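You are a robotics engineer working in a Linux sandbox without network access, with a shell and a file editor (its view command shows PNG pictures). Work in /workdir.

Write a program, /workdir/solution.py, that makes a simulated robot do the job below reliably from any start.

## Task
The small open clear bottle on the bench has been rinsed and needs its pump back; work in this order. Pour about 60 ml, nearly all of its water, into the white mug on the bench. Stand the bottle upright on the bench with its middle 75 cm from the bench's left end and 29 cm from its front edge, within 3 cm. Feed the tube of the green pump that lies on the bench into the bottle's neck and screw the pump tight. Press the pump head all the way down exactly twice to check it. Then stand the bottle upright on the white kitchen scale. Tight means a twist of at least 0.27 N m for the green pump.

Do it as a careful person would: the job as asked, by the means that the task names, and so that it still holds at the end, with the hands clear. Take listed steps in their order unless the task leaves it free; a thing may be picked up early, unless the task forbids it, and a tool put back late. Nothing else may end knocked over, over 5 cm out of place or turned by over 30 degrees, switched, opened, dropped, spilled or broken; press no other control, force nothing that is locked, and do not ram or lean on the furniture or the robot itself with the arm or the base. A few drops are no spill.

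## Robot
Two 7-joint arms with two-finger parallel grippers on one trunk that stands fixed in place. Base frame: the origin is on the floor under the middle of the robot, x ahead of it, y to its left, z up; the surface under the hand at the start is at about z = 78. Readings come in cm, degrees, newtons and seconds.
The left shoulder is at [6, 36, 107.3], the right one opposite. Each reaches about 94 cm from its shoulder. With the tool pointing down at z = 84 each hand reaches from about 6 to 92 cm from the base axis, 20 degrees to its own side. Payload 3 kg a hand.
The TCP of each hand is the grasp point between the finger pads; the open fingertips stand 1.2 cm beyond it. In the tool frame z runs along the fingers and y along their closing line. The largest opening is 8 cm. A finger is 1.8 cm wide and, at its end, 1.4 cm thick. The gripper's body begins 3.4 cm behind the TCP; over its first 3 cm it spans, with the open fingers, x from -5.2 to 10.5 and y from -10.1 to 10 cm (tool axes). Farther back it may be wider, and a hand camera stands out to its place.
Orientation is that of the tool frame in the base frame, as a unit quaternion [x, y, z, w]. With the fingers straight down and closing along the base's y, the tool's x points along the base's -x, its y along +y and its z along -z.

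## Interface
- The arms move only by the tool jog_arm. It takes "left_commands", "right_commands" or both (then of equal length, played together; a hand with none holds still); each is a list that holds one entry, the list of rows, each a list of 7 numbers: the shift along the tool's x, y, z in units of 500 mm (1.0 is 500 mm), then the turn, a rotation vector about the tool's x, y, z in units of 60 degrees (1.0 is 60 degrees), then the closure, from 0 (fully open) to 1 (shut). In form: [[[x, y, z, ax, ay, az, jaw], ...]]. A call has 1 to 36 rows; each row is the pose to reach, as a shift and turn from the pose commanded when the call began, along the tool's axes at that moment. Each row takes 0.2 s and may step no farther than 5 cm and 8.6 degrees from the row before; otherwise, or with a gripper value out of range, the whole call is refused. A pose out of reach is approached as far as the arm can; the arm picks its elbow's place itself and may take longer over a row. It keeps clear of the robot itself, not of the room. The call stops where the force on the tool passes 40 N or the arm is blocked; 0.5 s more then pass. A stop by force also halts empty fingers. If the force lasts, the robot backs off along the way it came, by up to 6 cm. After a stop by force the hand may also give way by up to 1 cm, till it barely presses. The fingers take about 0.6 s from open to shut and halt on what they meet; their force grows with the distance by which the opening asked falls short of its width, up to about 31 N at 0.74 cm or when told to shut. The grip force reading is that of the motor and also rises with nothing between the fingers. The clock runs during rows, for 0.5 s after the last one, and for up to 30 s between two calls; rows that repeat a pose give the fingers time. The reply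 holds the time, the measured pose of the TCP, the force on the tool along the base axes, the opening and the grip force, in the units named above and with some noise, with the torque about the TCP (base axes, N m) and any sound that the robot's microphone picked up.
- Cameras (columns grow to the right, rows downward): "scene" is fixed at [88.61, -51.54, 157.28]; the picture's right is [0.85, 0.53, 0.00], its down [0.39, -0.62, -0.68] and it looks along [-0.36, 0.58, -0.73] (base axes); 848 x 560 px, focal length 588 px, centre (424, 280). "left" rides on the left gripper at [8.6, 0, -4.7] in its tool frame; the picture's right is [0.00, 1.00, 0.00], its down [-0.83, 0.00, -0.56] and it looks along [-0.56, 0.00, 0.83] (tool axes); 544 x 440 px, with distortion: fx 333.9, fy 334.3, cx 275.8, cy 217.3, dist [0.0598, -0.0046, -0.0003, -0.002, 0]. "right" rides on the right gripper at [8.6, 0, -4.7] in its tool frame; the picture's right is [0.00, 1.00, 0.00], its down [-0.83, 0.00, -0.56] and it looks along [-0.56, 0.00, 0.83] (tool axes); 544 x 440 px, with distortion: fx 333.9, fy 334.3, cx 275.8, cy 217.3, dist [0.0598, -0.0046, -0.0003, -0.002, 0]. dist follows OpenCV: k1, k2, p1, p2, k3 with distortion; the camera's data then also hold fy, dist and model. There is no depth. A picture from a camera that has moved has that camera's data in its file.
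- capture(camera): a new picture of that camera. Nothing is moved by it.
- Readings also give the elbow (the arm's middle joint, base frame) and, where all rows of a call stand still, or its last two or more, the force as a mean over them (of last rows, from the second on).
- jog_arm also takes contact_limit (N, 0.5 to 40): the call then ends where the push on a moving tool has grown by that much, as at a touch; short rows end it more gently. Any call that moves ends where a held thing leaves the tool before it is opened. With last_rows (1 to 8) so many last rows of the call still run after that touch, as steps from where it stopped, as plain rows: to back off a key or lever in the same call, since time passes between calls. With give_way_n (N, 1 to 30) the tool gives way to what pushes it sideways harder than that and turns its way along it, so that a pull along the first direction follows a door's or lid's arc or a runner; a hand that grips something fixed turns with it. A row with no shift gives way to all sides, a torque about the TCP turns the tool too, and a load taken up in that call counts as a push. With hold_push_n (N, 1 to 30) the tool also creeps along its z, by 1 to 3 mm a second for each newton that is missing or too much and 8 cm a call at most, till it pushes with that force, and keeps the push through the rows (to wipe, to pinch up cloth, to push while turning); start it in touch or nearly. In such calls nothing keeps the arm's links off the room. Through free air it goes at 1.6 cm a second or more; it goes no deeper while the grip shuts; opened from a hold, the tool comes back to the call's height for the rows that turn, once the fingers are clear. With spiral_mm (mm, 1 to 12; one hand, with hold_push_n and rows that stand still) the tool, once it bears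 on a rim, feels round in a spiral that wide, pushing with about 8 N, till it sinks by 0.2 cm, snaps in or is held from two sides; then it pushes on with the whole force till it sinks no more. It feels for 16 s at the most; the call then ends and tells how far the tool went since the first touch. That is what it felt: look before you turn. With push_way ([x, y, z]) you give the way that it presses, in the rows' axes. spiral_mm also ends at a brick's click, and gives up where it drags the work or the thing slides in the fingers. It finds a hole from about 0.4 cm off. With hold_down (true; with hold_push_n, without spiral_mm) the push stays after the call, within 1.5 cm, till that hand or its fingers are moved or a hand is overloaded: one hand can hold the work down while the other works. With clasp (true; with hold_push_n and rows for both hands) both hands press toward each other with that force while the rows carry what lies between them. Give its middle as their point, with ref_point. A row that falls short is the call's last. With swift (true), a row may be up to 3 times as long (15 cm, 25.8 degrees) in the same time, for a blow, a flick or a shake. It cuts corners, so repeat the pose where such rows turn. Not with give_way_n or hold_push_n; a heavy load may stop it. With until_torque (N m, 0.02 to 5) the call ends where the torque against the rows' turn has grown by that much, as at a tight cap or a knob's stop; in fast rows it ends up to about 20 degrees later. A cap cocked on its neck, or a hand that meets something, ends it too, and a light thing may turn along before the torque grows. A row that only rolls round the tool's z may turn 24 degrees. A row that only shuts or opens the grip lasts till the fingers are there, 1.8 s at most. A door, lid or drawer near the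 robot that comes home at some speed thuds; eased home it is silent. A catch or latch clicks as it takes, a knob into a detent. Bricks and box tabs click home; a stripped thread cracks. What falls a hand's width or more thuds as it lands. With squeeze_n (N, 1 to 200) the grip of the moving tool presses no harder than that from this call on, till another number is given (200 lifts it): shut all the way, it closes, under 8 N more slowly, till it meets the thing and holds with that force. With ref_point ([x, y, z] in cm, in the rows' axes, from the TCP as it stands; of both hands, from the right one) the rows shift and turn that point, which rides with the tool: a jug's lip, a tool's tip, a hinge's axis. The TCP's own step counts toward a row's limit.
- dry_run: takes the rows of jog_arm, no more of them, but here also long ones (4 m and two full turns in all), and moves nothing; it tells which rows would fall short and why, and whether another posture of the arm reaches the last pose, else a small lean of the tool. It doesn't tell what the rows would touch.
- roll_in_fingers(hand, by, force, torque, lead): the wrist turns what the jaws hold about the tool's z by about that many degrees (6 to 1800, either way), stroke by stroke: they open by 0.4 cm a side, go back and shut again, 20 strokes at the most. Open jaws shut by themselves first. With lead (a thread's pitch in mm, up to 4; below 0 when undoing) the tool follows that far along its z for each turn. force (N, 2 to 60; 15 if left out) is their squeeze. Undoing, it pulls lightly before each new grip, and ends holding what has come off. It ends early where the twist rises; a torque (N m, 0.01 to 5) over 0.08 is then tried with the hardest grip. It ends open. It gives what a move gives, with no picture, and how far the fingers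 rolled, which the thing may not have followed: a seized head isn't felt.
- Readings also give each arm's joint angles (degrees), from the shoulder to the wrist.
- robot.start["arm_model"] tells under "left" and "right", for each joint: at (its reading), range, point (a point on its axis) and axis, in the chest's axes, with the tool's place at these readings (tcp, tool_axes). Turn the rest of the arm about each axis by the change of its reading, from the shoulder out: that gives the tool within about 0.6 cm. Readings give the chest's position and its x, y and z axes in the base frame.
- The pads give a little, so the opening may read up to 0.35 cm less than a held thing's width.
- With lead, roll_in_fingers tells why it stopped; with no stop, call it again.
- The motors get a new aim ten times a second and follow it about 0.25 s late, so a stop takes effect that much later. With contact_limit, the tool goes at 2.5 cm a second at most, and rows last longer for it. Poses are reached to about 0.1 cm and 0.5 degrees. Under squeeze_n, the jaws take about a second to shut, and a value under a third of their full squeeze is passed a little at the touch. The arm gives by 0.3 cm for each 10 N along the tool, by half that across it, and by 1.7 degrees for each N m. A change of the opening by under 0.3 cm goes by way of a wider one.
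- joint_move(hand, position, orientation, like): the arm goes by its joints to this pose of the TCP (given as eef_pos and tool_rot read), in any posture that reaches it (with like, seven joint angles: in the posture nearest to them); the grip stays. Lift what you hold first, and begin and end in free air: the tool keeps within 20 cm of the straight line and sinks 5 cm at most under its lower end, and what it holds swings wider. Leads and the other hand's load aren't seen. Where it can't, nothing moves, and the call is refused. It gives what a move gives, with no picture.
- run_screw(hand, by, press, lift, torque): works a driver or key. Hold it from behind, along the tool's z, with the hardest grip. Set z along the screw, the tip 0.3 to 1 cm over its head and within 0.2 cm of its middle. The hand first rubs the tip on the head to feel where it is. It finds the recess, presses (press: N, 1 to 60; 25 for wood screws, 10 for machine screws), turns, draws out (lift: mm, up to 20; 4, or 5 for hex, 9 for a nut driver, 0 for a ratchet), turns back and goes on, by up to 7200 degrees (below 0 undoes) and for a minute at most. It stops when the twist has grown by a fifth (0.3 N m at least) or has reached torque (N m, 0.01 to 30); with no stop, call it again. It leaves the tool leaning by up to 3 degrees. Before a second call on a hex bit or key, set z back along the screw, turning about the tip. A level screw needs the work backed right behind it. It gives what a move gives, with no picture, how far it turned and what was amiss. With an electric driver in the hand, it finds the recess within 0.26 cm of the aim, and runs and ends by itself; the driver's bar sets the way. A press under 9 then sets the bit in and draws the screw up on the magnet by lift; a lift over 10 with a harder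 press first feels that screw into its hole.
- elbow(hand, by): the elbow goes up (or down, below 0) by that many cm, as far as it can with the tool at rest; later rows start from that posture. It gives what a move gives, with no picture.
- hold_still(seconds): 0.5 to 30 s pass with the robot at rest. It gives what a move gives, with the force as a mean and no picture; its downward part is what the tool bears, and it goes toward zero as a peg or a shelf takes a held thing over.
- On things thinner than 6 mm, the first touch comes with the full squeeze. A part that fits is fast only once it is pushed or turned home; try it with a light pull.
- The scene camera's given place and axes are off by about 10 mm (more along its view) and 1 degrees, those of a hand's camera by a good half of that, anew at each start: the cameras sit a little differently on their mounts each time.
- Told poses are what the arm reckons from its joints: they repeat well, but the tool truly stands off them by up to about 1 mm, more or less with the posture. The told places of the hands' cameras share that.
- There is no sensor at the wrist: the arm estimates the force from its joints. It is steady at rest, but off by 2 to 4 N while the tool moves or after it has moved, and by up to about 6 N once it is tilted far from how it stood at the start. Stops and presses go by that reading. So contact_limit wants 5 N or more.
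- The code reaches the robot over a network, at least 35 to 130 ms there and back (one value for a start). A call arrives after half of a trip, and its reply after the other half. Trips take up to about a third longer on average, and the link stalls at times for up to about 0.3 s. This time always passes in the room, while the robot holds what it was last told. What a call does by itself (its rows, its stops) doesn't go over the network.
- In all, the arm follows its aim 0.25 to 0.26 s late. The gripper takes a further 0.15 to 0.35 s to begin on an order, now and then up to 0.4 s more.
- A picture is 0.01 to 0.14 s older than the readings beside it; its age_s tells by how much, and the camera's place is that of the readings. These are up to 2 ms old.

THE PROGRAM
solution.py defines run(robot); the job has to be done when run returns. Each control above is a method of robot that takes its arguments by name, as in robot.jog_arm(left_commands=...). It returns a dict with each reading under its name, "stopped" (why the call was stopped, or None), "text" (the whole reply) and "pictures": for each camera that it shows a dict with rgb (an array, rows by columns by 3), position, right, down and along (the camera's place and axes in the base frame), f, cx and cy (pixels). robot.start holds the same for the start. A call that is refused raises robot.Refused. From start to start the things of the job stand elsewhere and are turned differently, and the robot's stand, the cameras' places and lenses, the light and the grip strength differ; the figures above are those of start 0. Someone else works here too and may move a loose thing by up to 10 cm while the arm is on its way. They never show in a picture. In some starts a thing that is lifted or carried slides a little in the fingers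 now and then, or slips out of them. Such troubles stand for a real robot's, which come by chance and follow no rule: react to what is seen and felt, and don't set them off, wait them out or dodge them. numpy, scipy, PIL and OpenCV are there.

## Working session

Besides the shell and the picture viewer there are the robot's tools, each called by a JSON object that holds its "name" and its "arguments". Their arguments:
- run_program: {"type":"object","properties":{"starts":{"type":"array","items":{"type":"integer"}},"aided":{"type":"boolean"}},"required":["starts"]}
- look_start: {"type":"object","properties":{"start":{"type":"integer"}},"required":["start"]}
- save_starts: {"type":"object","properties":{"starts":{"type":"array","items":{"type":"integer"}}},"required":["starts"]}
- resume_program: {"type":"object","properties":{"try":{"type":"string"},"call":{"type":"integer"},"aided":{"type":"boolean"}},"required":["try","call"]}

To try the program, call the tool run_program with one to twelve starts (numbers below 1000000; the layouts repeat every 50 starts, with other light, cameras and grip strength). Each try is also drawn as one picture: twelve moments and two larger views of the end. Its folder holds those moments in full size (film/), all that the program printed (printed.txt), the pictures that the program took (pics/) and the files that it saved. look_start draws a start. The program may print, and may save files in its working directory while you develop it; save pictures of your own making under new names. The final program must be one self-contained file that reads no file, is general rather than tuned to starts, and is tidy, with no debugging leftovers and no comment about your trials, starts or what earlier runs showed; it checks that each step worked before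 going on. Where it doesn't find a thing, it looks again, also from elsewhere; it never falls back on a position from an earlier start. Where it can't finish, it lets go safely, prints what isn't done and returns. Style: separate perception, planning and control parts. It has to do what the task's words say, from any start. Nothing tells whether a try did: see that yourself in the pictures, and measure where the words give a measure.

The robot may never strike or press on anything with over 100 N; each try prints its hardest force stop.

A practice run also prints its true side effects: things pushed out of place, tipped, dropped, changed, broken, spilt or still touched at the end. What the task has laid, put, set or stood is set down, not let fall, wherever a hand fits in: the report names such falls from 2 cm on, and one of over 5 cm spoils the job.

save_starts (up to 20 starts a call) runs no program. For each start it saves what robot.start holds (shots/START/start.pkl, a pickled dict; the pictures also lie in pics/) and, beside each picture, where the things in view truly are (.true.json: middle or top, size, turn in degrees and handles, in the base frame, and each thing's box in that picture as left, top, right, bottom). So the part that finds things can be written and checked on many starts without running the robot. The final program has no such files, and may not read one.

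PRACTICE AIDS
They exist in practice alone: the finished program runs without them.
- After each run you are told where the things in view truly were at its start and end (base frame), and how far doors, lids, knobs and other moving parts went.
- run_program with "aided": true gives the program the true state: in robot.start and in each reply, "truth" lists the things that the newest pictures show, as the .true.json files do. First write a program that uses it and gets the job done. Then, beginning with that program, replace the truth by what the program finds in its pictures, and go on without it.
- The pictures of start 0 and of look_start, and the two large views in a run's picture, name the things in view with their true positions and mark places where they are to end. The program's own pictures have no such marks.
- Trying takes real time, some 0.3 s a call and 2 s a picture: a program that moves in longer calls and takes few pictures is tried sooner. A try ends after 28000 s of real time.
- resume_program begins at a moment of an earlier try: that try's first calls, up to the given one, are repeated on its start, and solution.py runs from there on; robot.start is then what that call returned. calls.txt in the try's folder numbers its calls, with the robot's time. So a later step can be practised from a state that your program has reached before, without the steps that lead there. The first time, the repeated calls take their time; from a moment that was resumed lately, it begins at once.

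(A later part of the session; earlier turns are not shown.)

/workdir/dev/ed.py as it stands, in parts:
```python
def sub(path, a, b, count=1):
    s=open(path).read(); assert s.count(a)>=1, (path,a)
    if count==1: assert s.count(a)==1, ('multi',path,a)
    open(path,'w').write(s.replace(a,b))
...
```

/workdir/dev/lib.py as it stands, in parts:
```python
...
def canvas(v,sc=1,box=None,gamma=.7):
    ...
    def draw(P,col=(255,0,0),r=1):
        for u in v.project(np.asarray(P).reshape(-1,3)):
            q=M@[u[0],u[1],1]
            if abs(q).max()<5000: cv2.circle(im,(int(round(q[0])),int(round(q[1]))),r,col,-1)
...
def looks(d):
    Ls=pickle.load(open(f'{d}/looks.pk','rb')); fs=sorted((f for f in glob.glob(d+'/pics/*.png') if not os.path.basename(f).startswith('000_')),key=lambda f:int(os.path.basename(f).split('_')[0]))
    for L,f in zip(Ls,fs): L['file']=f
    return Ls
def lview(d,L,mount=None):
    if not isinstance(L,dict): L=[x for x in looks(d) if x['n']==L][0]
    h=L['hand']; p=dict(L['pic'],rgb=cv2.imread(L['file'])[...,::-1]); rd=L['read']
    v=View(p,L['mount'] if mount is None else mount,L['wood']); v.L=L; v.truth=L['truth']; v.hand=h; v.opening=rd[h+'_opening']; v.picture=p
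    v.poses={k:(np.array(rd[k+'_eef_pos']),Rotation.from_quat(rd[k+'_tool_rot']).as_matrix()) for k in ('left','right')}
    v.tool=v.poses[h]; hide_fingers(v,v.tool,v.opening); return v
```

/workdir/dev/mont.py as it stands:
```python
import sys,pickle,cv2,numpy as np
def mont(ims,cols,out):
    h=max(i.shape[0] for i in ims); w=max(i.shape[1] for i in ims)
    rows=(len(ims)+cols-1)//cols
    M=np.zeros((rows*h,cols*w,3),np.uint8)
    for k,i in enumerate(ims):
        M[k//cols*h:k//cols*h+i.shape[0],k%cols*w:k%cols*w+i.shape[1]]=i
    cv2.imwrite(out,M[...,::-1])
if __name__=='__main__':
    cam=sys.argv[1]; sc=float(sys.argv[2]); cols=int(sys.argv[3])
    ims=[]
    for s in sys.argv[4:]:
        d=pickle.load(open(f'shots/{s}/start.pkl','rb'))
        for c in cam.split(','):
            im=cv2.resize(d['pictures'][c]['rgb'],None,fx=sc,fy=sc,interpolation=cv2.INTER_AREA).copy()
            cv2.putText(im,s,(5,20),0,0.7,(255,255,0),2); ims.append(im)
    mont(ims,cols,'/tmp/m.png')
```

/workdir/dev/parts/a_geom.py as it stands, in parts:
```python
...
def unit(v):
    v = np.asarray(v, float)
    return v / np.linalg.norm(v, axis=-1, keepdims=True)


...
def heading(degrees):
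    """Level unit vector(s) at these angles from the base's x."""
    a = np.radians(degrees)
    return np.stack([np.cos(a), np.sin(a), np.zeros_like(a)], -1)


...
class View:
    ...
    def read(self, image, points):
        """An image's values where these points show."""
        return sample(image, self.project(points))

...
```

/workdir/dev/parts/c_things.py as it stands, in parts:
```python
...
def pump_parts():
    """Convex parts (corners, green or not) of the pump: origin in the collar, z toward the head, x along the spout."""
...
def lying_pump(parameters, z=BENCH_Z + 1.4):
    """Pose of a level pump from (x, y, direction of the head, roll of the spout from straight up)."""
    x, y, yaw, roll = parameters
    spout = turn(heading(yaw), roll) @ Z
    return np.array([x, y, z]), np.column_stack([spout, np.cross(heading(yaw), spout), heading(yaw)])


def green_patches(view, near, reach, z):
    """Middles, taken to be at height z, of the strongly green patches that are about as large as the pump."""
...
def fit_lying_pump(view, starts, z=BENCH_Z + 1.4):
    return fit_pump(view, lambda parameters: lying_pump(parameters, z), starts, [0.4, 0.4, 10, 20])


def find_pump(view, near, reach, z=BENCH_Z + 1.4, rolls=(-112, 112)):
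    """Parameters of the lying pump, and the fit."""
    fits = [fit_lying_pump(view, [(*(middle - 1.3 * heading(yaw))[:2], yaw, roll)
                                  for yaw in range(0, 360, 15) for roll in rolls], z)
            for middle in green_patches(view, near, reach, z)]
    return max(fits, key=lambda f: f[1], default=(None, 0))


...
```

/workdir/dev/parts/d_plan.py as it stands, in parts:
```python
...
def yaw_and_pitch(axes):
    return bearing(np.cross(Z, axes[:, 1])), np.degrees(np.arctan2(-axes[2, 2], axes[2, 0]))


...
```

```bash
cd /workdir && sed -n 381,720p dev/parts/e_control.py; cat dev/ed.py dev/build.py dev/wrap.py dev/lib.py dev/fault.py dev/mkfault.py
```

```text
    def holder(self):
        return next((hand for hand in self.hands if isinstance(hand.load, HeldBottle)), None)

    # Handling the pump

    def see_pump(self):
        """Notes how the pump sits in the right hand by now; the first look, at a known pitch, gauges the others."""
        hand = self.right
        (collar, pitch), fit = find_held_pump(hand.look(), hand.pose)
        check(fit > SURE["held pump"], "the pump is not to be seen in the fingers")
        bias = pitch - PUMP_PITCH if hand.load.bias is None else hand.load.bias
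        hand.load = hand.load._replace(collar=collar, pitch=pitch - bias, bias=bias)
        check(abs(collar[0]) < 1 and -0.5 < collar[2] < 1.1 and -5 < hand.load.pitch < 35,
              "the pump sits badly in the fingers")

    def take_pump(self):
        """Picks the lying pump up by its collar and swings it upright."""
        hand = self.right
        pump = self.look_down_on("pump", hand, lambda at: pump_approach(at)[0])
        solids = solids_of(self.known)
        check(clearance(pump_approach(pump), [solids[name] for name in solids if name != "pump"]) > 0.3,
              "there is no room for the hand at the pump")
        hand.move(pump_approach(pump)[1])
        pump = self.sight("pump", hand.look(), pump, 4)
        check(pump is not None, "the pump is not under the fingers")
        hand.jaw = 0.3
        hand.move(pump_approach(pump)[2])
        seen, fit = fit_lying_pump(hand.look(), [pump])
        check(fit > SURE["pump"] and apart(seen, pump) < 0.6, "the pump is not between the fingers")
        check(not hand.feel(pump_approach(pump)[3], 8, 0.5), "the fingers met something on their way to the pump")
        check(abs(hand.grip(SHUT) - 2 * COLLAR_RADIUS) < 0.3, "the fingers did not close on the pump's collar")
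        hand.load = HeldPump(None, None, None, pump)
        self.see_pump()
        tcp, axes = hand.pose
        hand.move((tcp + 4 * Z, axes), step=1)
        self.see_pump()
        hand.move((at_height(tcp, CLEAR_Z), axes), *pump_waiting(self.goal))

    def lay_pump_down(self):
        hand = self.right
        tcp, axes = pump_approach(hand.load.home)[3]
        hand.move(*pump_waiting(self.goal)[::-1], (at_height(tcp, CLEAR_Z), axes))
        hand.lower((tcp, axes))
        hand.load = None
        hand.grip(0.3)
        hand.move((hand.pose[0] + 8 * Z, axes))

    def lower_tube(self, mouth, yaw, lean):
        """Lowers the pump from above till its collar is just over the mouth; tells if the tube went in freely."""
        right = self.right
        for height in (2, 0.8):
            self.see_pump()
            right.move(pump_upright(mouth + (height - TUBE_TIP) * Z, yaw, right.load, lean), step=3)
        held = right.load
        if right.feel(pump_upright(mouth + (-1.5 - TUBE_TIP) * Z, yaw, held, lean)):
            return False
        if right.feel(pump_upright(mouth + 4.2 * Z, yaw, held, lean), step=0.5):
            return False
        self.see_pump()
        return abs(right.load.pitch - held.pitch) < 6 and not right.feel(pump_upright(mouth + 1.3 * Z, yaw, right.load))

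    def seat_collar(self, mouth, yaw):
        """Centres the collar over the mouth, as the left camera sees both, and lowers it; tells if it went on."""
        left, right = self.hands

        def collar():
            """Where the right hand reckons the collar to be, and where the left camera sees it."""
            reckoned = right.in_base(right.load.collar)
            seen, fit = find_collar(left.look(), reckoned, np.eye(3))
            check(fit > SURE["collar"], "the pump's collar is not to be seen over the bottle")
            return np.array([reckoned, seen])

        def seated():
            return collar()[:, 2].mean() < mouth[2] + ON_RIM

        aside = left.pose[1][:, 1]
        self.mismatch = aside * (np.subtract(*collar()) @ aside)
        right.move(pump_upright(mouth + self.mismatch + 1.2 * Z, yaw, right.load))
        right.feel(pump_upright(mouth + self.mismatch - 0.8 * Z, yaw, right.load), step=0.15)
        if seated():
            return True
        right.wiggle_down()
        return seated()

    def insert_pump(self, lean):
        """One go at feeding the tube and seating the collar; tells if the pump is on the neck after it."""
        left, right = self.hands
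        mouth = self.follow_mouth(left, standing=True)
        yaw = stroke_yaws(mouth, left.load.grip)[0]
        try:
            if self.lower_tube(mouth, yaw, lean) and self.seat_collar(mouth, yaw):
                return True
        except Missed:
            slipped = right.reading("opening") < 1.5
            if slipped and find_collar(left.look(), mouth + 0.3 * Z, np.eye(3))[1] > SURE["collar"]:
                return True
            raise
        tcp, axes = right.pose
        right.move((at_height(tcp, CLEAR_Z + 1), axes), step=2)
        return False

    def twist(self):
        """The torque about the upright between the two hands, give or take a steady offset."""
        torques = []
        for _ in range(3):
            self.right.rest()
            torques.append((self.right.reading("ft_torque")[2] - self.left.reading("ft_torque")[2]) / 2)
        return np.mean(torques)

    def stroke(self, collar, first, last):
        """Turns the gripped collar on, bit by bit; ends early and tells so if the left hand feels it."""
        left, right = self.hands
        slack = left.reading("ft_torque")[2]
        for yaws in np.split(np.linspace(first, last, 16)[1:], 3):
            right.push(*(collar_pose(collar - THREAD_LEAD * (first - yaw) / 360 * Z, yaw) for yaw in yaws))
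            if slack - left.reading("ft_torque")[2] > 0.22:
                return True
        return False

    def press(self, collar):
        """Pushes the pump's head down till it sinks no more, lets it up again, and gives how far it sank."""
        right = self.right
        right.rest()
        unloaded, sunk = right.reading("contact_force")[2], [-STROKE]
        for depth in (0.8, 1.8, 2.1, 2.4, 2.7):
            right.push(press_pose(collar, -depth))
            force = right.reading("contact_force")[2] - unloaded
            if force > 3.5:
                sunk.append(press_pose(collar, 0)[0][2] - right.pose[0][2])
            if not 3.5 < force < 27 or sunk[-1] < sunk[-2] + 0.07:
                break
        right.push(press_pose(collar, 0.7))
        return sunk[-1]

    def hold_bottle(self):
        if self.holder() is not self.left:
            self.take_bottle(self.left, hold_grips)

    def see_collar(self):
        """The collar on the held bottle, as the right hand reckons places."""
        return self.follow_mouth(self.left, standing=True) - (MOUTH_Z - COLLAR_Z) * Z + self.mismatch

    # The steps

    def pour(self):
        if self.poured:
            return
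        self.survey("scale", "mug", "pump", "bottle")
        mug = self.place_of("mug")
        hand = min(self.hands, key=lambda hand: apart(shoulder(hand.side), mug))
        self.take_bottle(hand, pour_grips)
        self.lift_bottle(hand)

        def tipped(style, *tilts):
            return [pour_pose(hand.side, hand.load.grip, hand.load.mouth, mug, style, tilt) for tilt in tilts]

        def lookout(style):
            return mug_lookout(hand.side, hand.load.grip, hand.load.mouth, mug, style)

        for _ in range(3):
            style = next((s for s in POUR_STYLES if hand.reaches([lookout(s)] + tipped(s, 30, 50, 70, 85, 100, 115))), None)
            check(style, "the mug is out of reach")
            hand.move(lookout(style), step=3)
            view, aimed_at = hand.look(), self.known.pop("mug")
            self.follow_mouth(hand, view)
            mug, fit = find_mug(view, aimed_at, 13, lambda xy: True, 0.6)
            check(fit > SURE["near mug"], "the mug is not where it was")
            self.known["mug"] = mug
            if apart(mug, aimed_at) < 2:
                break
        else:
            raise Missed("the mug does not stay in its place")
        hand.move(*tipped(style, 30, 50), step=2, angle=5)
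        view = hand.look()
        self.follow_mouth(hand, view)
        check(find_mug(view, mug, 0.8, lambda xy: True, 0.4)[1] > SURE["near mug"] - 0.2, "the mug is not under the bottle")
        hand.move(*tipped(style, 60, 70), angle=4)
        hand.move(*tipped(style, 78, 85, 92, 100, 108, 115), angle=1.8)
        hand.rest(2)
        self.poured = True
        hand.move(*tipped(style, 100, 85, 70, 50, 30), lookout(style), step=3, angle=6)

    def stand_on_bench(self):
        if not self.holder():
            self.take_bottle(self.left, hold_grips)
        check(apart(self.stand_at_goal(self.holder()), self.goal) < 2, "the bottle stands off its place")

    def feed_tube(self):
        left, right = self.hands
        bottle = solids_of({"bottle": self.standing_bottle()})["bottle"]
        if clearance(pump_approach(self.place_of("pump")), [bottle]) < 1:
            self.hold_bottle()
            self.lift_bottle(left)
            left.move((left.pose[0] + 20 * Y, left.pose[1]), step=3)
        self.take_pump()
        self.hold_bottle()
        if apart(left.in_base(left.load.mouth), self.goal) > 2.5:
            self.hover(left, self.goal)
            self.set_down(left, self.goal)
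        check(any(self.insert_pump(lean) for lean in (0, 2.5, -2.5)), "the tube does not go into the neck")
        self.capped, right.load = True, None
        del self.known["pump"]
        right.grip(AJAR)

    def screw_tight(self):
        right = self.right
        self.hold_bottle()
        collar = self.see_collar()
        first, last = stroke_yaws(collar, self.left.load.grip)
        if np.linalg.norm(right.pose[0] - collar) > 2:
            tcp, axes = collar_pose(collar, first - 30, 8)
            above, *way_in = way_out("right", tcp, axes)[::-1]
            right.travel(above)
            right.move(*way_in, (tcp, axes), collar_pose(collar, first - 30))
        right.move(collar_pose(collar, first))
        for _ in range(18):
            check(abs(right.grip(SHUT, 30) - 2 * COLLAR_RADIUS) < 0.3, "the fingers did not close on the collar")
            on_rim = collar[2] > BENCH_Z + MOUTH_Z + ON_RIM
            if on_rim:
                right.wiggle_down()
            resisted = not on_rim and self.stroke(collar, first, last)
            gripped = self.twist() if resisted else 0
            right.grip(AJAR)
            tight = resisted and gripped - self.twist() > TIGHT
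            right.push(collar_pose(collar, first))
            seen = self.see_collar()
            check(apart(seen, collar) < 0.7, "the bottle shifted in the fingers")
            collar = at_height(collar, seen[2])
            if tight:
                right.push(collar_pose(collar, first - 20))
                check(collar[2] < BENCH_Z + COLLAR_Z + 0.25, "the pump jammed before it was down")
                return
        raise Missed("the pump does not get tight")

    def press_twice(self):
        right = self.right
        self.hold_bottle()
        collar = self.see_collar()
        above = drawn_in("right", press_pose(collar, 7))
        right.travel(above)
        right.grip(SHUT)
        right.move(press_pose(collar, 0.7))
        while self.presses < 2:
            sunk = self.press(collar)
            self.presses += sunk > 0.65 * STROKE
            check(sunk > 0.8 * STROKE, "the pump's head did not go all the way down")
        right.move(above)

    def stand_on_scale(self):
        left, right = self.hands
        scale = self.place_of("scale")
        self.hold_bottle()
        right.travel(scale_lookout(scale))
        for hovering in (False, True, True):
            if hovering:
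                self.hover(left, pan_of(scale))
            view, aimed_at = right.look(), self.known.pop("scale")
            view.hide(left.pose[0] + HAND_POINTS @ left.pose[1].T)
            scale, fit = find_scale(view, aimed_at, 13, 0.5, (aimed_at[2], 30))
            check(fit > SURE["scale"], "the scale is not where it was")
            scale[2] += 180 * (abs(wrap(scale[2] - aimed_at[2])) > 90)
            self.known["scale"] = scale
            if hovering and apart(scale, aimed_at) < 1.5:
                break
        else:
            raise Missed("the scale does not stay in its place")
        self.set_down(left, pan_of(scale))
        right.park()
        foot = self.release_bottle(left)
        check(foot[2] == SCALE_TOP and apart(foot, pan_of(scale)) < 3.5, "the bottle stands off the scale's pan")

    # Letting go

    def let_go(self):
        """Puts back what is held and parks both hands; a hand that can't put its load down keeps it."""
        def clear_right():
            if isinstance(self.right.load, HeldPump):
                tcp, axes = self.right.pose
                self.right.move((at_height(tcp, max(tcp[2], CLEAR_Z + 4)), axes), step=2)
                self.right.move(pump_waiting(self.goal)[-1])
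            self.right.park()

        def put_bottle_back():
            hand = self.holder()
            if hand:
                (here, turned), (tcp, axes) = hand.pose, carried_to(hand.load.home, hand.load.grip, hand.load.mouth)
                if apart(here, tcp) > 1.5 or angle_between(turned, axes) > 15:
                    hand.move((at_height(here, max(here[2], CLEAR_Z)), turned), (at_height(tcp, CLEAR_Z), axes), step=3)
                if np.linalg.norm(here - tcp) > 1:
                    hand.lower((tcp - 0.6 * Z, axes))
                self.known["bottle"], hand.load = hand.load.home, None

        def put_pump_back():
            if isinstance(self.right.load, HeldPump):
                self.lay_pump_down()

        for action in (clear_right, put_bottle_back, self.left.park, put_pump_back, self.right.park):
            try:
                action()
            except Exception as trouble:
                print("While letting go:", trouble)


STEPS = (("find the bottle's place on the bench", Job.find_goal),
         ("pour the water into the mug", Job.pour),
         ("stand the bottle on its place", Job.stand_on_bench),
         ("feed the pump's tube into the neck", Job.feed_tube),
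         ("screw the pump tight", Job.screw_tight),
         ("press the pump twice", Job.press_twice),
         ("stand the bottle on the scale", Job.stand_on_scale))


def run(robot):
    job = Job(robot)
    for index, (name, step) in enumerate(STEPS):
        for _ in range(TRIES):
            try:
                step(job)
                break
            except Exception as trouble:
                print(f"Could not {name}: {trouble}")
                job.let_go()
        else:
            print("Not done:", "; ".join(name for name, _ in STEPS[index:]))
            return
    job.let_go()
    print("Not done: the pouring, as the bottle fell over with water in it" if job.spilled else "Done.")
def sub(path, a, b, count=1):
    s=open(path).read(); assert s.count(a)>=1, (path,a)
    if count==1: assert s.count(a)==1, ('multi',path,a)
    open(path,'w').write(s.replace(a,b))
def between(path, a, b, new):
    s=open(path).read(); i=s.index(a); j=s.index(b,i+1); open(path,'w').write(s[:i]+new+s[j:])
A='/workdir/dev/parts/a_geom.py'; B='/workdir/dev/parts/b_mount.py'; C='/workdir/dev/parts/c_things.py'; D='/workdir/dev/parts/d_plan.py'; E='/workdir/dev/parts/e_control.py'
import sys,glob
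heads={'a':'Geometry and camera model','b':'Perception','d':'Planning','e':'Control'}
doc=open('/workdir/dev/doc.txt').read()
out=doc
for f in sorted(glob.glob('/workdir/dev/parts/*.py')):
    k=f.split('/')[-1][0]; s=open(f).read()
    if k in heads and k!='a': s='\n\n# '+'-'*116+'\n# '+heads[k]+'\n# '+'-'*116+'\n\n'+s.lstrip('\n')
    out+=s
if 'dev' in sys.argv: out+=open('/workdir/dev/wrap.py').read()
for a in sys.argv[2:]: out+=open(a).read()
open('/workdir/solution.py','w').write(out); compile(out,'solution.py','exec'); print(len(out.split('\n')),'lines')


# ---------------- dev wrapper ----------------
import pickle as _pk, time as _time, sys as _sys, traceback as _tb
np.set_printoptions(precision=2, suppress=True, linewidth=250)
_LOG = []; _LOOKS = []; _T = {}; _ST = {'n': 0, 't': 0.0}
def _log(*a):
    _LOG.append(' '.join(str(x) for x in a))
def _flush():
    open('log.txt', 'w').write('\n'.join(_LOG) + '\n'); _pk.dump(_LOOKS, open('looks.pk', 'wb'))
def _note(r):
    t = r.get('truth')
    if isinstance(t, dict): t = t.get('things', [])
    for x in t or []: _T[x['name']] = x
    return [x['name'] for x in t or []]
def _tr(names):
    out = []
    for n, s in (('clear bottle', 'B'), ('green pump', 'P'), ('mug', 'M'), ('kitchen scale', 'S'), ('green pump head', 'H')):
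        if n in names:
            x = _T[n]; c = np.array(x['centre'])
            if n == 'mug': c = c - 1.9 * heading(x['yaw'])
            out.append(f"{s}{c} " + (f"now{x['now']}" if s == 'H' else f"y{x.get('yaw')} t{x.get('tilt')}"))
    return ' '.join(out)
def _where():
    f = _sys._getframe(2); names = []
    while f:
        if isinstance(f.f_locals.get('self'), Job) and not f.f_code.co_name.startswith('<'): names.append(f.f_code.co_name)
        f = f.f_back
    return '/'.join(names[::-1])
class _Proxy:
    def __init__(s, r): s._r = r; s.start = r.start; s.Refused = r.Refused; s._last = dict(r.start); _note(r.start)
    def __getattr__(s, name):
        def call(**k):
            _ST['n'] += 1; n = _ST['n']; w = _where()
            r = getattr(s._r, name)(**k); names = _note(r); _ST['t'] = r.get('t', _ST['t'])
            if name != 'dry_run': s._last.update({a: b for a, b in r.items() if a not in ('pictures', 'truth')})
            if name == 'jog_arm':
                h = 'left' if 'left_commands' in k else 'right'; R = Rotation.from_quat(r[h + '_tool_rot']).as_matrix()
                o = {a: b for a, b in k.items() if not a.endswith('commands')}
                snd = [l for l in r['text'].split('\n') if l.startswith('heard')]
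                _log(n, f"t{r['t']:.1f}", w, h[0].upper(), len(k[h + '_commands'][0]), o or '', np.array(r[h + '_eef_pos']), f"y{bearing(np.cross(Z, R[:, 1])):.0f} p{np.degrees(np.arctan2(-R[2, 2], R[2, 0])):.0f}",
                     'q', np.round(r[h + '_joint angles']).astype(int), 'F', r[h + '_contact_force'], 'op', r[h + '_opening'], r[h + '_finger_force'], ('Tz', r['left_ft_torque'][2], r['right_ft_torque'][2]) if 'screw' in w else '', snd or '', ('STOP ' + r['stopped'][:90]) if r['stopped'] else '')
            elif name == 'capture':
                h = k['camera']; p = {a: b for a, b in r['pictures'][h].items() if a != 'rgb'}
                _LOOKS.append(dict(n=n, where=w, hand=h, pic=p, read={a: b for a, b in s._last.items() if a not in ('pictures', 'text', 'arm_model', 'truth')}, truth=dict(_T), shown=names))
                _log(n, 'LOOK', w, h, _tr(names))
            elif name == 'dry_run': _log(n, 'dry', w, r['text'][:200].replace('\n', ' '))
            elif k.get('seconds') != 0.5 or 'twist' in w: _log(n, 'rest', w, 'TL', r['left_ft_torque'], 'TR', r['right_ft_torque'], 'FL', r['left_contact_force'], 'FR', r['right_contact_force'])
            return r
        return call
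def _spy(name):
    f = globals()[name]
    def g(*a, **k):
        t = _time.process_time(); r = f(*a, **k)
        _log('     ', name, *((np.hstack(r[0]) if r[0] is not None else None, '%.2f' % r[1]) if r else (None,)), '(%.1fs)' % (_time.process_time() - t))
        if _LOOKS: _LOOKS[-1].setdefault('found', []).append((name, a[2:] if name == 'find_tube' else a[1:] if name in ('find_mouth', 'find_collar', 'find_held_pump', 'fit_bottle', 'find_capped_bottle') else a[1:3], r))
        return r
    globals()[name] = g
for _n in 'find_mount find_bench_corner find_bottle find_mouth find_mug find_scale find_pump find_collar find_capped_bottle find_held_pump find_fallen_bottle find_fallen_capped_bottle'.split(): _spy(_n)
_view_of = Hand.view_of
def _view_of2(self, picture):
    v = _view_of(self, picture)
    if _LOOKS: _LOOKS[-1].update(mount=self.mount, wood=self.wood); _LOOKS[-1]['pic']['position'] = self.in_base(self.eye)
    return v
Hand.view_of = _view_of2
_fit_bottle = fit_bottle
def fit_bottle(view, near, reach):
    r = _fit_bottle(view, near, reach)
    if reach > 2: _log('      fit_bottle', r[0], '%.2f' % r[1])
    return r
_let_go = Job.let_go
def _let_go2(self):
    e = _sys.exc_info()[1]
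    if e is not None: _log('!!!!! TROUBLE', repr(e), '' if isinstance(e, Missed) else _tb.format_exc())
    _flush(); _let_go(self); _flush()
Job.let_go = _let_go2
TRIES = 3
_run = run
def run(robot):
    try: _run(_Proxy(robot))
    finally:
        _flush(); print('t', _ST['t'], 'calls', _ST['n'], 'looks', len(_LOOKS))
import sys,pickle,glob,os,time
sys.path.insert(0,'/workdir/dev')
from mont import mont
for _f in sorted(glob.glob('/workdir/dev/parts/*.py')): exec(compile(open(_f).read(),_f,'exec'))
np.set_printoptions(precision=2,suppress=True,linewidth=200)
def raw(d,n):
    r=pickle.load(open(f'{d}/{n}.pkl','rb')); rd=r['read']; p=r['pic']
    h='left' if np.linalg.norm(p['position']-np.array(rd['left_eef_pos']))<11 else 'right'
    R=Rotation.from_quat(rd[h+'_tool_rot']).as_matrix()
    return p,h,(np.array(p['position'])-R@[8.56,0,-4.67],R),rd[h+'_opening'],r['truth']
_M={}
def mounts(d):
    if d not in _M:
        f=d+'/mounts.pk'
        if not os.path.exists(f):
            S={'left':[],'right':[]}
            for g in sorted(glob.glob(d+'/*.pkl')):
                try: p,h,pose,op,_=raw(d,os.path.basename(g)[:-4])
                except Exception: continue
                if op>7.8 and 'fy' in p: S[h].append((p,pose,op))
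            pickle.dump({h:find_mount(S[h][:4])[0] for h in S if S[h]},open(f,'wb'))
        _M[d]=pickle.load(open(f,'rb'))
    return _M[d]
def view(d,n,md=None):
    p,h,pose,op,T=raw(d,n); v=View(p,mounts(md or d)[h]); v.tool=pose; v.truth=T; v.hand=h; v.opening=op; return v
def canvas(v,sc=1,box=None,gamma=.7):
    u0,v0,u1,v1=box or (0,0,v.rgb.shape[1],v.rgb.shape[0])
    M=np.array([[sc,0,(.5-u0)*sc-.5],[0,sc,(.5-v0)*sc-.5]])
    im=cv2.warpAffine((255*(v.rgb/255)**gamma).astype(np.uint8),M,(int((u1-u0)*sc),int((v1-v0)*sc)),flags=cv2.INTER_CUBIC)
    def draw(P,col=(255,0,0),r=1):
        for u in v.project(np.asarray(P).reshape(-1,3)):
            q=M@[u[0],u[1],1]
            if abs(q).max()<5000: cv2.circle(im,(int(round(q[0])),int(round(q[1]))),r,col,-1)
    return im,draw
def label(im,t): cv2.putText(im,t,(4,18),0,.55,(255,255,0),2); return im
R9=sorted(glob.glob('/workdir/runs/009*'))
import json
def layout(s):
    T={}
    for f in glob.glob(f'/workdir/shots/{int(s)%50}/pics/*.true.json'):
        for t in json.load(open(f))['things']: T[t['name']]=t
    return T
def shot(s,c): return pickle.load(open(f'/workdir/shots/{s}/start.pkl','rb'))['pictures'][c]
def view(d,n,md=None,wood=None):
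    p,h,pose,op,T=raw(d,n); v=View(p,mounts(md or d)[h],wood); v.tool=pose; v.truth=T; v.hand=h; v.opening=op; hide_fingers(v,pose,op); return v
def looks(d):
    Ls=pickle.load(open(f'{d}/looks.pk','rb')); fs=sorted((f for f in glob.glob(d+'/pics/*.png') if not os.path.basename(f).startswith('000_')),key=lambda f:int(os.path.basename(f).split('_')[0]))
    for L,f in zip(Ls,fs): L['file']=f
    return Ls
def lview(d,L,mount=None):
    if not isinstance(L,dict): L=[x for x in looks(d) if x['n']==L][0]
    h=L['hand']; p=dict(L['pic'],rgb=cv2.imread(L['file'])[...,::-1]); rd=L['read']
    v=View(p,L['mount'] if mount is None else mount,L['wood']); v.L=L; v.truth=L['truth']; v.hand=h; v.opening=rd[h+'_opening']; v.picture=p
    v.poses={k:(np.array(rd[k+'_eef_pos']),Rotation.from_quat(rd[k+'_tool_rot']).as_matrix()) for k in ('left','right')}
    v.tool=v.poses[h]; hide_fingers(v,v.tool,v.opening); return v

# practice only: drops things on purpose. layout is told by the bottle's true place at the start
import glob as _glob, json as _json
def _layout():
    c = np.array(_T['clear bottle']['centre'][:2]); return min(_LAY, key=lambda k: np.linalg.norm(c - _LAY[k]))
_F = {}
def _drop(hand, tilt=0, shift=(0, 0, 0)):
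    tcp, axes = hand.pose; load = hand.load; _log('##### FAULT', _F.pop('kind'))
    if tilt or any(shift): hand.move((tcp + shift, axes @ turn(Z, tilt)))
    for jaw in (0.1, 1.0): hand.readings.update(hand.robot.jog_arm(**{hand.side + '_commands': [[[0, 0, 0, 0, 0, 0, jaw]] * 3]}))
    if tilt: hand.readings.update(hand.robot.jog_arm(**hand.commands(hand.pose, interpolated(hand.pose, [(hand.pose[0], axes)], 4, 7))))
_init = Job.__init__
def _init2(self, robot):
    _init(self, robot); _F['kind'] = _KINDS.get(_layout()); print('fault', _F['kind'])
Job.__init__ = _init2
_jog = Hand.jog
def _jog2(self, start, poses, **o):
    k, w = _F.get('kind'), _where()
    if k and self.load:
        z = self.pose[0][2]
        if k == 'empty' and w.startswith('stand_on_bench') and w.endswith('hover') and poses[-1][0][2] < 90: _drop(self, 30)
        if k == 'emptyhigh' and w.startswith('stand_on_bench') and w.endswith('hover'): _drop(self)
        if k == 'capped' and w == 'stand_on_scale/hover': _drop(self, 30, (0, 4, 0))
        if k == 'cappedscale' and w == 'stand_on_scale/hover' and poses[-1][0][2] < 90: _drop(self, 30, (0, 0, -4))
        if k == 'pumplow' and w == 'feed_tube/take_pump' and z > 82: _drop(self, 0, (0, 0, 8))
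        if k == 'pumphigh' and w.endswith('lower_tube'): _drop(self)
        if k == 'pumpin' and w.endswith('lower_tube') and z < 97: _drop(self)
        if k == 'pumptip' and w.endswith('lower_tube') and z < 101.8: _drop(self)
    return _jog(self, start, poses, **o)
Hand.jog = _jog2
TRIES = 5
exec(open('/workdir/dev/lib.py').read())
K={int(a.split('=')[0])%50:a.split('=')[1] for a in sys.argv[1:]}
LAY={s:tuple(layout(s)['clear bottle']['centre'][:2]) for s in range(30) if 'clear bottle' in layout(s)}
open('/tmp/fault.py','w').write(f'\n_KINDS={K}\n_LAY={LAY}\n'+open('/workdir/dev/fault.py').read())
os.system('python /workdir/dev/build.py dev /tmp/fault.py')
```

```bash
cd /workdir && ls runs | tail -15; W=220 dev/lg.sh 016_start120 55 72; cat dev/doc.txt; cat dev/lg.sh dev/tr.sh dev/rep.py
```

```text
015_start107
015_start114
015_start116
015_start117
015_start119
016_start106
016_start108
016_start109
016_start110
016_start111
016_start112
016_start113
016_start115
016_start118
016_start120
56 LOOK release_bottle right B[66.3 4.9 84.4] y-66.0 t0 P[ 64.5 -10. 79.4] y-90.0 t90 H[56. -9.5 79.2] now-0.0
 fit_bottle [ 66.1 4.82 -87. ] 0.79
 fit_bottle [67.14 9.55 72. ] 0.09
 fit_bottle [62.25 -2.64 51. ] 0.35
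 fit_bottle [ 58.56 7.54 -24. ] 0.28
 find_bottle [ 66.1 4.82 -87. ] 0.96
 find_fallen_bottle [65.94 3.58 84.5 0. ] 0.44
57 t98.1 look_down_on R 16 [ 59.45 -5.79 102.81] y-155 p71 F [-1.0, 0.2, -0.9] op 8.0 0.0 
58 t99.6 look_down_on R 4 [ 58.48 -9.99 102.58] y178 p74 F [-0.7, 0.8, -0.4] op 8.0 0.0 
60 LOOK look_down_on right B[66.3 4.9 84.4] y-66.0 t0 P[ 64.5 -10. 79.4] y-90.0 t90 H[56. -9.5 79.2] now-0.0
 find_pump [ 58.91 -9.82 180.89 110.56] 0.88
61 t102.6 take_pump R 5 [55.92 -9.84 92.71] y-179 p104 F [0.1, -0.6, -0.6] op 8.0 0.0 
63 LOOK take_pump right B[66.3 4.9 84.4] y-66.0 t0 P[ 64.5 -10. 79.4] y-90.0 t90 H[56. -9.5 79.2] now-0.0
 find_pump [55.92 -9.35 2.39 68.25] 0.55
!!!!! TROUBLE Missed('the pump is not under the fingers') 
64 t108.2 _let_go2/let_go/clear_right R 14 [ 43.95 -51.79 120.16] y180 p90 F [0.2, -1.4, -0.3] op 8.0 0.0 
65 t111.8 look_down_on R 11 [ 57.95 -10.13 102.57] y-179 p74 F [-1.5, -0.2, 0.2] op 8.0 0.1 
67 LOOK look_down_on right B[66.3 4.9 84.4] y-66.0 t0 P[ 64.5 -10. 79.4] y-90.0 t90 H[56. -9.5 79.2] now-0.0
 find_pump [ 58.91 -9.85 180.7 110.71] 0.87
68 t115.6 take_pump R 5 [55.97 -9.71 92.66] y-179 p104 F [-0.2, -1.3, -0.7] op 8.0 0.0 
70 LOOK take_pump right B[66.3 4.9 84.4] y-66.0 t0 P[ 64.5 -10. 79.4] y-90.0 t90 H[56. -9.5 79.2] now-0.0
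 find_pump [55.89 -9.34 1.51 59.96] 0.55
!!!!! TROUBLE Missed('the pump is not under the fingers') 
71 t121.2 _let_go2/let_go/clear_right R 14 [ 43.91 -51.9 119.93] y180 p90 F [0.0, 0.5, -1.1] op 8.0 0.3 
72 t124.8 look_down_on R 11 [ 57.78 -10.01 102.57] y-179 p74 F [-1.7, -0.4, -0.7] op 8.0 0.0 
"""Empties the clear bottle into the mug, screws its pump back on, tests the pump and stands the bottle on the scale.

Lengths are in cm and angles in degrees, in the base frame. A pose is (place of the TCP, matrix of the tool's axes).
"""
#!/bin/bash
# lg.sh run_start from to : compact log of calls from..to
awk -v a=$2 -v b=$3 '{ if ($1 ~ /^[0-9]+$/) n=$1; if (n>=a && n<=b) print }' /workdir/runs/$1/log.txt | grep -v find_mount | sed -E 's/ ([MS])\[[^]]*\] y[-0-9.]+ t[0-9]+//g; s/ [a-z_]+\/([a-z_]+\/)*([a-z_]+) / \2 /; s/ q \[[^]]*\]/'"${4:+&}"'/; s/stopped in row/row/; s/ \([0-9.]+s\)//; s/  +/ /g; s/squeeze_n/sq/; s/contact_limit/cl/' | cut -c1-${W:-190}
#!/bin/bash
# tr.sh run_start pattern before [max lines]: log lines before a pattern, compact
grep -v find_mount /workdir/runs/$1/log.txt | grep -B$3 -A${5:-0} -E "$2" | sed -E 's/ ([MSH])\[[^]]*\]( y[-0-9.]+ t[0-9]+| now\S+)//g; s/ [a-z_0-9]+\/([a-z_0-9]+\/)*([a-z_]+) / \2 /; s/stopped in row/row/; s/ \([0-9.]+s\)//; s/  +/ /g; s/squeeze_n/sq/; s/contact_limit/cl/' | cut -c1-${W:-175} | head -${4:-14}
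import sys,glob,re
import numpy as np
for d in sorted(glob.glob(f'/workdir/runs/{sys.argv[1]}*')):
    L=open(d+'/log.txt').read().split('\n')
    def lines(p): return [l for l in L if re.search(p,l)]
    def num(l,p): 
        m=re.search(p,l); return m and [float(x) for x in m.group(1).replace(',',' ').split()]
    out=[d.split('/')[-1]]
    rel=lines('LOOK stand_on_bench/release_bottle')
    out.append('lower%d spiral%d'%(len(lines(r"lower_tube R.*contact_limit"))//3+0,len(lines('spiral_mm'))))
    st=lines(r'screw_tight/stroke R'); out.append('seg%d'%len(st))
    tw=lines('rest screw_tight/twist'); v=[(num(l,r'TR \[([^]]*)\]')[2]-num(l,r'TL \[([^]]*)\]')[2])/2 for l in tw]
    out.append('twist '+' '.join('%.2f'%(np.mean(v[i:i+3])-np.mean(v[i+3:i+6])) for i in range(0,len(v)-5,6)))
    sc=lines('LOOK (screw_tight|press_twice)/see_collar'); 
    if sc:
        B=np.array([num(l,r'B\[([^]]*)\]') for l in sc if 'B[' in l]); t=[num(l,r'B\[[^]]*\] y\S+ t(\d+)')[0] for l in sc if 'B[' in l]; y=[num(l,r'B\[[^]]*\] y(\S+)')[0] for l in sc if 'B[' in l]
        out.append('drift%.1f tilt%d yaw%+d'%(np.linalg.norm(B-B[0],axis=1).max(),max(t),y[-1]-y[0]))
    pr=lines(r'press_twice/press R'); out.append('press '+' '.join('%.2f/%.0f%s'%(num(l,r'R \d+ +\[([^]]*)\]')[2],num(l,r'F \[([^]]*)\]')[2],'*' if 'heard' in l else '') for l in pr))
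    print(' '.join(out))
    for l in lines('TROUBLE'): print('    ',l[:150])
    snd=[re.search(r"^(\d+) \S+ (\S+).*(heard[^]]*)",l).groups() for l in lines('heard') if 'press' not in l]
    if snd: print('     ',snd)
```

```bash
cd /workdir && cat > /tmp/p1.py <<'E'
exec(open('/workdir/dev/lib.py').read())
d='/workdir/runs/016_start120'
ims=[]
for n in (60,63):
    v=lview(d,n); im,draw=canvas(v,1.3)
    o,a=lying_pump([58.91,-9.82,180.89,110.56])
    for c,g in pump_parts(): draw(o+c@a.T)
    ims.append(im)
    print(list(green_patches(v,[58.91,-9.82],4,79.4)), list(green_patches(v,[58.91,-9.82],40,79.4)))
    print(fit_lying_pump(v,[[58.91,-9.82,180.89,110.56]]))
    ims.append(cv2.resize(np.dstack([(np.clip(v.green,0,1)*255).astype(np.uint8)]*2+[((v.green>.4)*255).astype(np.uint8)]),im.shape[1::-1]))
mont(ims,2,'/tmp/m.png')
E
python /tmp/p1.py
```

```text
[array([57.53, -9.59, 79.4 ])] [array([57.53, -9.59, 79.4 ])]
(array([ 58.91,  -9.82, 180.84, 110.58]), np.float64(0.8753959536552429))
[array([57.21, -9.59, 79.4 ])] [array([57.21, -9.59, 79.4 ])]
(array([ 59.  ,  -9.93, 180.02, 113.57]), np.float64(0.8905555605888367))
```

View /tmp/m.png

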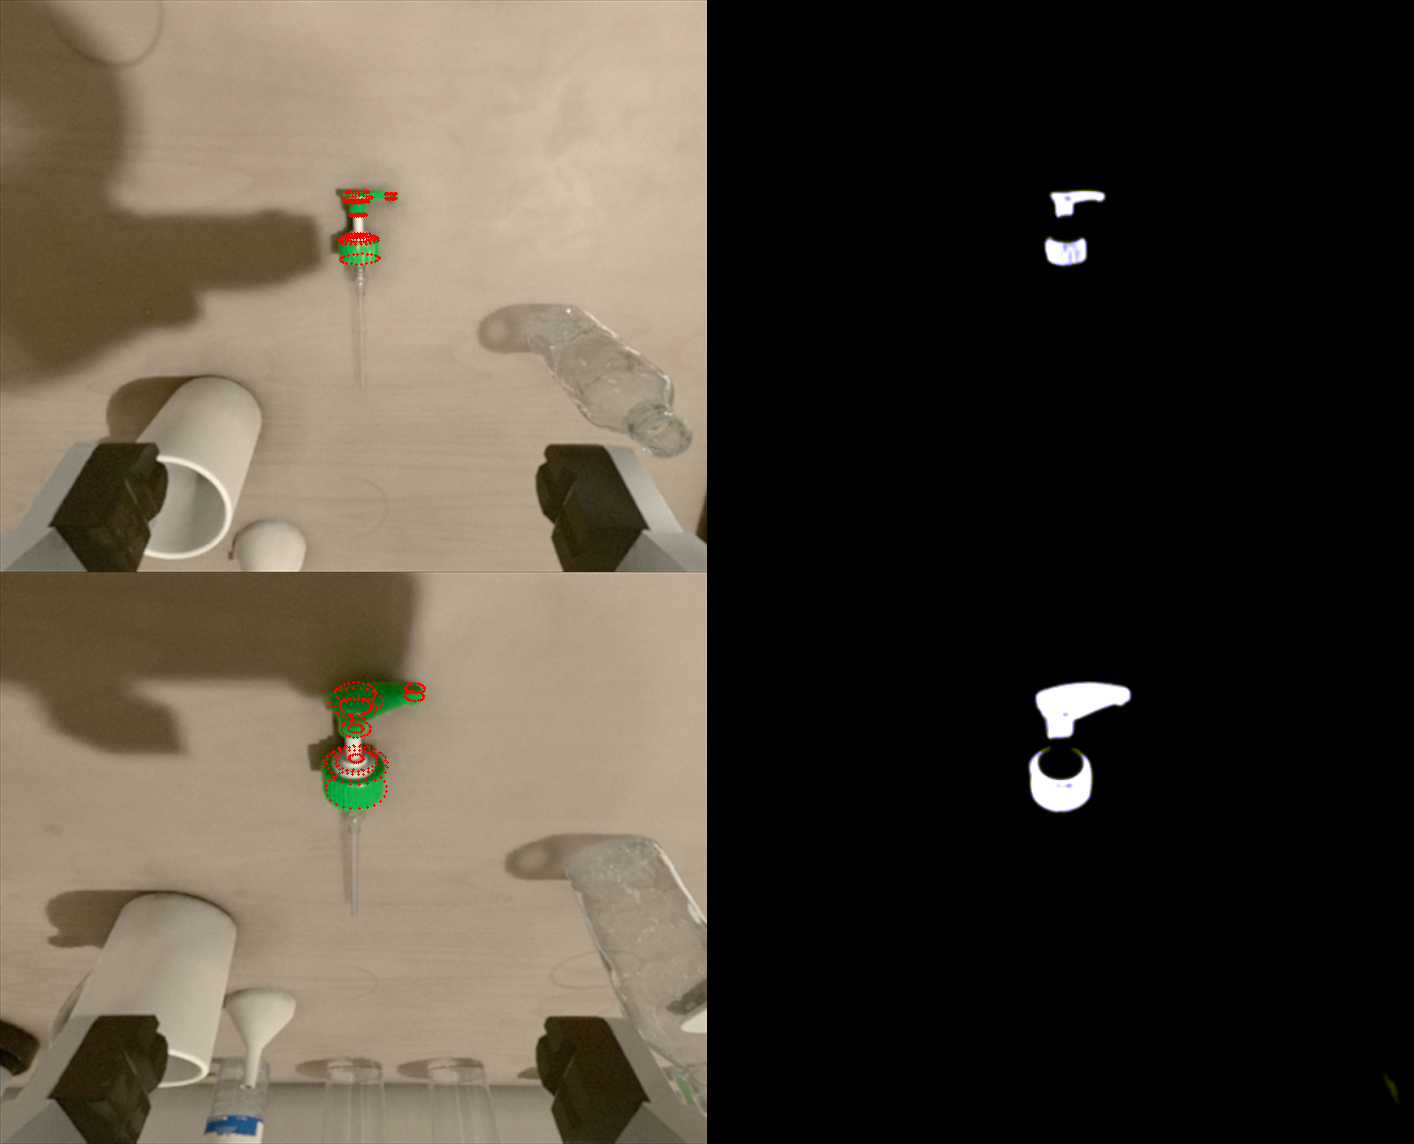

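```bash
cd /workdir && cat > /tmp/e1.py <<'E'
exec(open('/workdir/dev/ed.py').read())
sub(C,'''    fits = [fit_lying_pump(view, [(*(middle - 1.3 * heading(yaw))[:2], yaw, roll)
                                  for yaw in range(0, 360, 15) for roll in rolls], z)
            for middle in green_patches(view, near, reach, z)]
''','''    fits = [fit_lying_pump(view, [(*(middle - 1.5 * heading(yaw))[:2], yaw, roll)
                                  for yaw in range(quarter, quarter + 90, 15) for roll in rolls], z)
            for middle in green_patches(view, near, reach, z) for quarter in range(0, 360, 90)]
''')
E
python /tmp/e1.py; cat > /tmp/p2.py <<'E'
exec(open('/workdir/dev/lib.py').read())
from multiprocessing import Pool
def one(d):
    out=[]
    try: Ls=looks(d)
    except Exception: return out
    for L in Ls:
        for name,a,r in L.get('found',[]):
            if name=='find_pump' and 'find_fallen_capped_bottle' not in [f[0] for f in L['found']] and 'mount' in L:
                v=lview(d,L); t=time.process_time(); n=find_pump(v,*a); t=time.process_time()-t
                out.append((d.split('/')[-1],L['n'],L['where'],r,n,t))
    return out
if __name__=='__main__':
    with Pool(os.cpu_count()) as p: R=sum(p.map(one,sorted(glob.glob('/workdir/runs/01[3-6]_*'))),[])
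    print(len(R),'time',np.percentile([r[5] for r in R],[50,90,100]))
    for d,n,w,r,nw,t in R:
        if abs(r[1]-nw[1])>.02 or (0<nw[1]<.8): print(d,n,w,r[0],'%.2f'%r[1],'->',nw[0],'%.2f'%nw[1])
E
nproc; python /tmp/p2.py
```

```text
2
97 time [0.3  0.34 0.7 ]
016_start118 111 feed_tube/take_pump/look_down_on/place_of/survey [  62.32   -3.78  271.42 -145.79] 0.59 -> [ 62.32  -3.77 273.28 158.67] 0.60
016_start118 115 feed_tube/take_pump/look_down_on/place_of/survey [  61.99    9.25  255.84 -115.93] 0.45 -> [  62.1     9.12   99.91 -175.44] 0.52
016_start118 122 feed_tube/take_pump/look_down_on/place_of/survey [ 62.06  -3.9  260.68 169.29] 0.61 -> [ 62.42  -4.03 166.2  -76.11] 0.76
016_start118 125 feed_tube/take_pump/look_down_on/place_of/survey [ 64.13  -1.28 107.93 155.38] 0.48 -> [ 64.11  -1.28 107.43 165.16] 0.48
016_start118 128 feed_tube/take_pump/look_down_on/place_of/survey [  61.76   -7.52  239.79 -123.47] 0.60 -> [ 61.73  -7.69 254.29 155.56] 0.66
016_start118 132 feed_tube/take_pump/look_down_on/place_of/survey [  63.42    2.62  101.99 -193.21] 0.49 -> [  63.33    2.62  100.66 -192.76] 0.49
016_start118 139 feed_tube/place_of/survey [  62.28   -3.78  270.18 -145.03] 0.59 -> [ 62.28  -3.83 272.95 156.54] 0.60
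016_start118 143 feed_tube/place_of/survey [  61.9     9.35  258.32 -121.71] 0.45 -> [  61.95    9.09  105.71 -212.36] 0.51
016_start118 150 feed_tube/place_of/survey [ 62.01  -3.9  263.55 183.6 ] 0.73 -> [  62.45   -3.98  178.9  -216.05] 0.84
016_start120 63 feed_tube/take_pump [55.92 -9.35  2.39 68.25] 0.55 -> [ 59.    -9.92 179.99 113.6 ] 0.89
016_start120 70 feed_tube/take_pump [55.89 -9.34  1.51 59.96] 0.55 -> [ 59.    -9.94 179.88 115.43] 0.88
016_start120 77 feed_tube/take_pump [55.93 -9.37  2.48 71.8 ] 0.55 -> [ 58.98  -9.95 180.44 112.18] 0.89
016_start120 84 feed_tube/take_pump [55.88 -9.36  2.29 65.62] 0.55 -> [ 58.97  -9.95 180.24 112.81] 0.89
016_start120 91 feed_tube/take_pump [55.88 -9.33  1.17 59.33] 0.55 -> [ 58.98  -9.95 179.95 113.93] 0.89
```

```bash
cd /workdir && cat > /tmp/l1.py <<'E'
exec(open('/workdir/dev/lib.py').read())
for d in sorted(glob.glob('/workdir/runs/01[1-6]_*')):
    try: Ls=looks(d)
    except Exception: continue
    rows=[]
    for L in Ls:
        for name,a,r in L.get('found',[]):
            if name=='find_mouth' and 'clear bottle' in L['shown'] and a[2][3]>0:
                h=L['hand']; rd=L['read']; tcp=np.array(rd[h+'_eef_pos']); R=Rotation.from_quat(rd[h+'_tool_rot']).as_matrix()
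                b=L['truth']['clear bottle']; c=R.T@(np.array(b['centre'])-tcp); m=R.T@(r[0][0]-tcp)
                up=R.T@a[1][:,2]; ax=unit(m-c)
                tl=np.degrees(np.arctan2(ax[2],ax[0])-np.arctan2(up[2],up[0]))
                p=yaw_and_pitch(R)[1]
                rows.append((L['n'],L['where'].split('/')[0][:8],p,b.get('tilt'),tl,r[0][1],r[1],c[[0,2]],m[[0,2]]))
    if any(abs(r[4])>3 or abs(r[5])>3 for r in rows):
        print(d.split('/')[-1])
        for r in rows: print('   %d %s p%.0f tilt%s true%.1f est%.1f fit%.2f'%r[:7],'c',r[7],'m',r[8])
E
python /tmp/l1.py | head -170
```

```text
Traceback (most recent call last):
  File "/tmp/l1.py", line 8, in <module>
    if name=='find_mouth' and 'clear bottle' in L['shown'] and a[2][3]>0:
                                                               ~~~~^^^
IndexError: list index out of range
```

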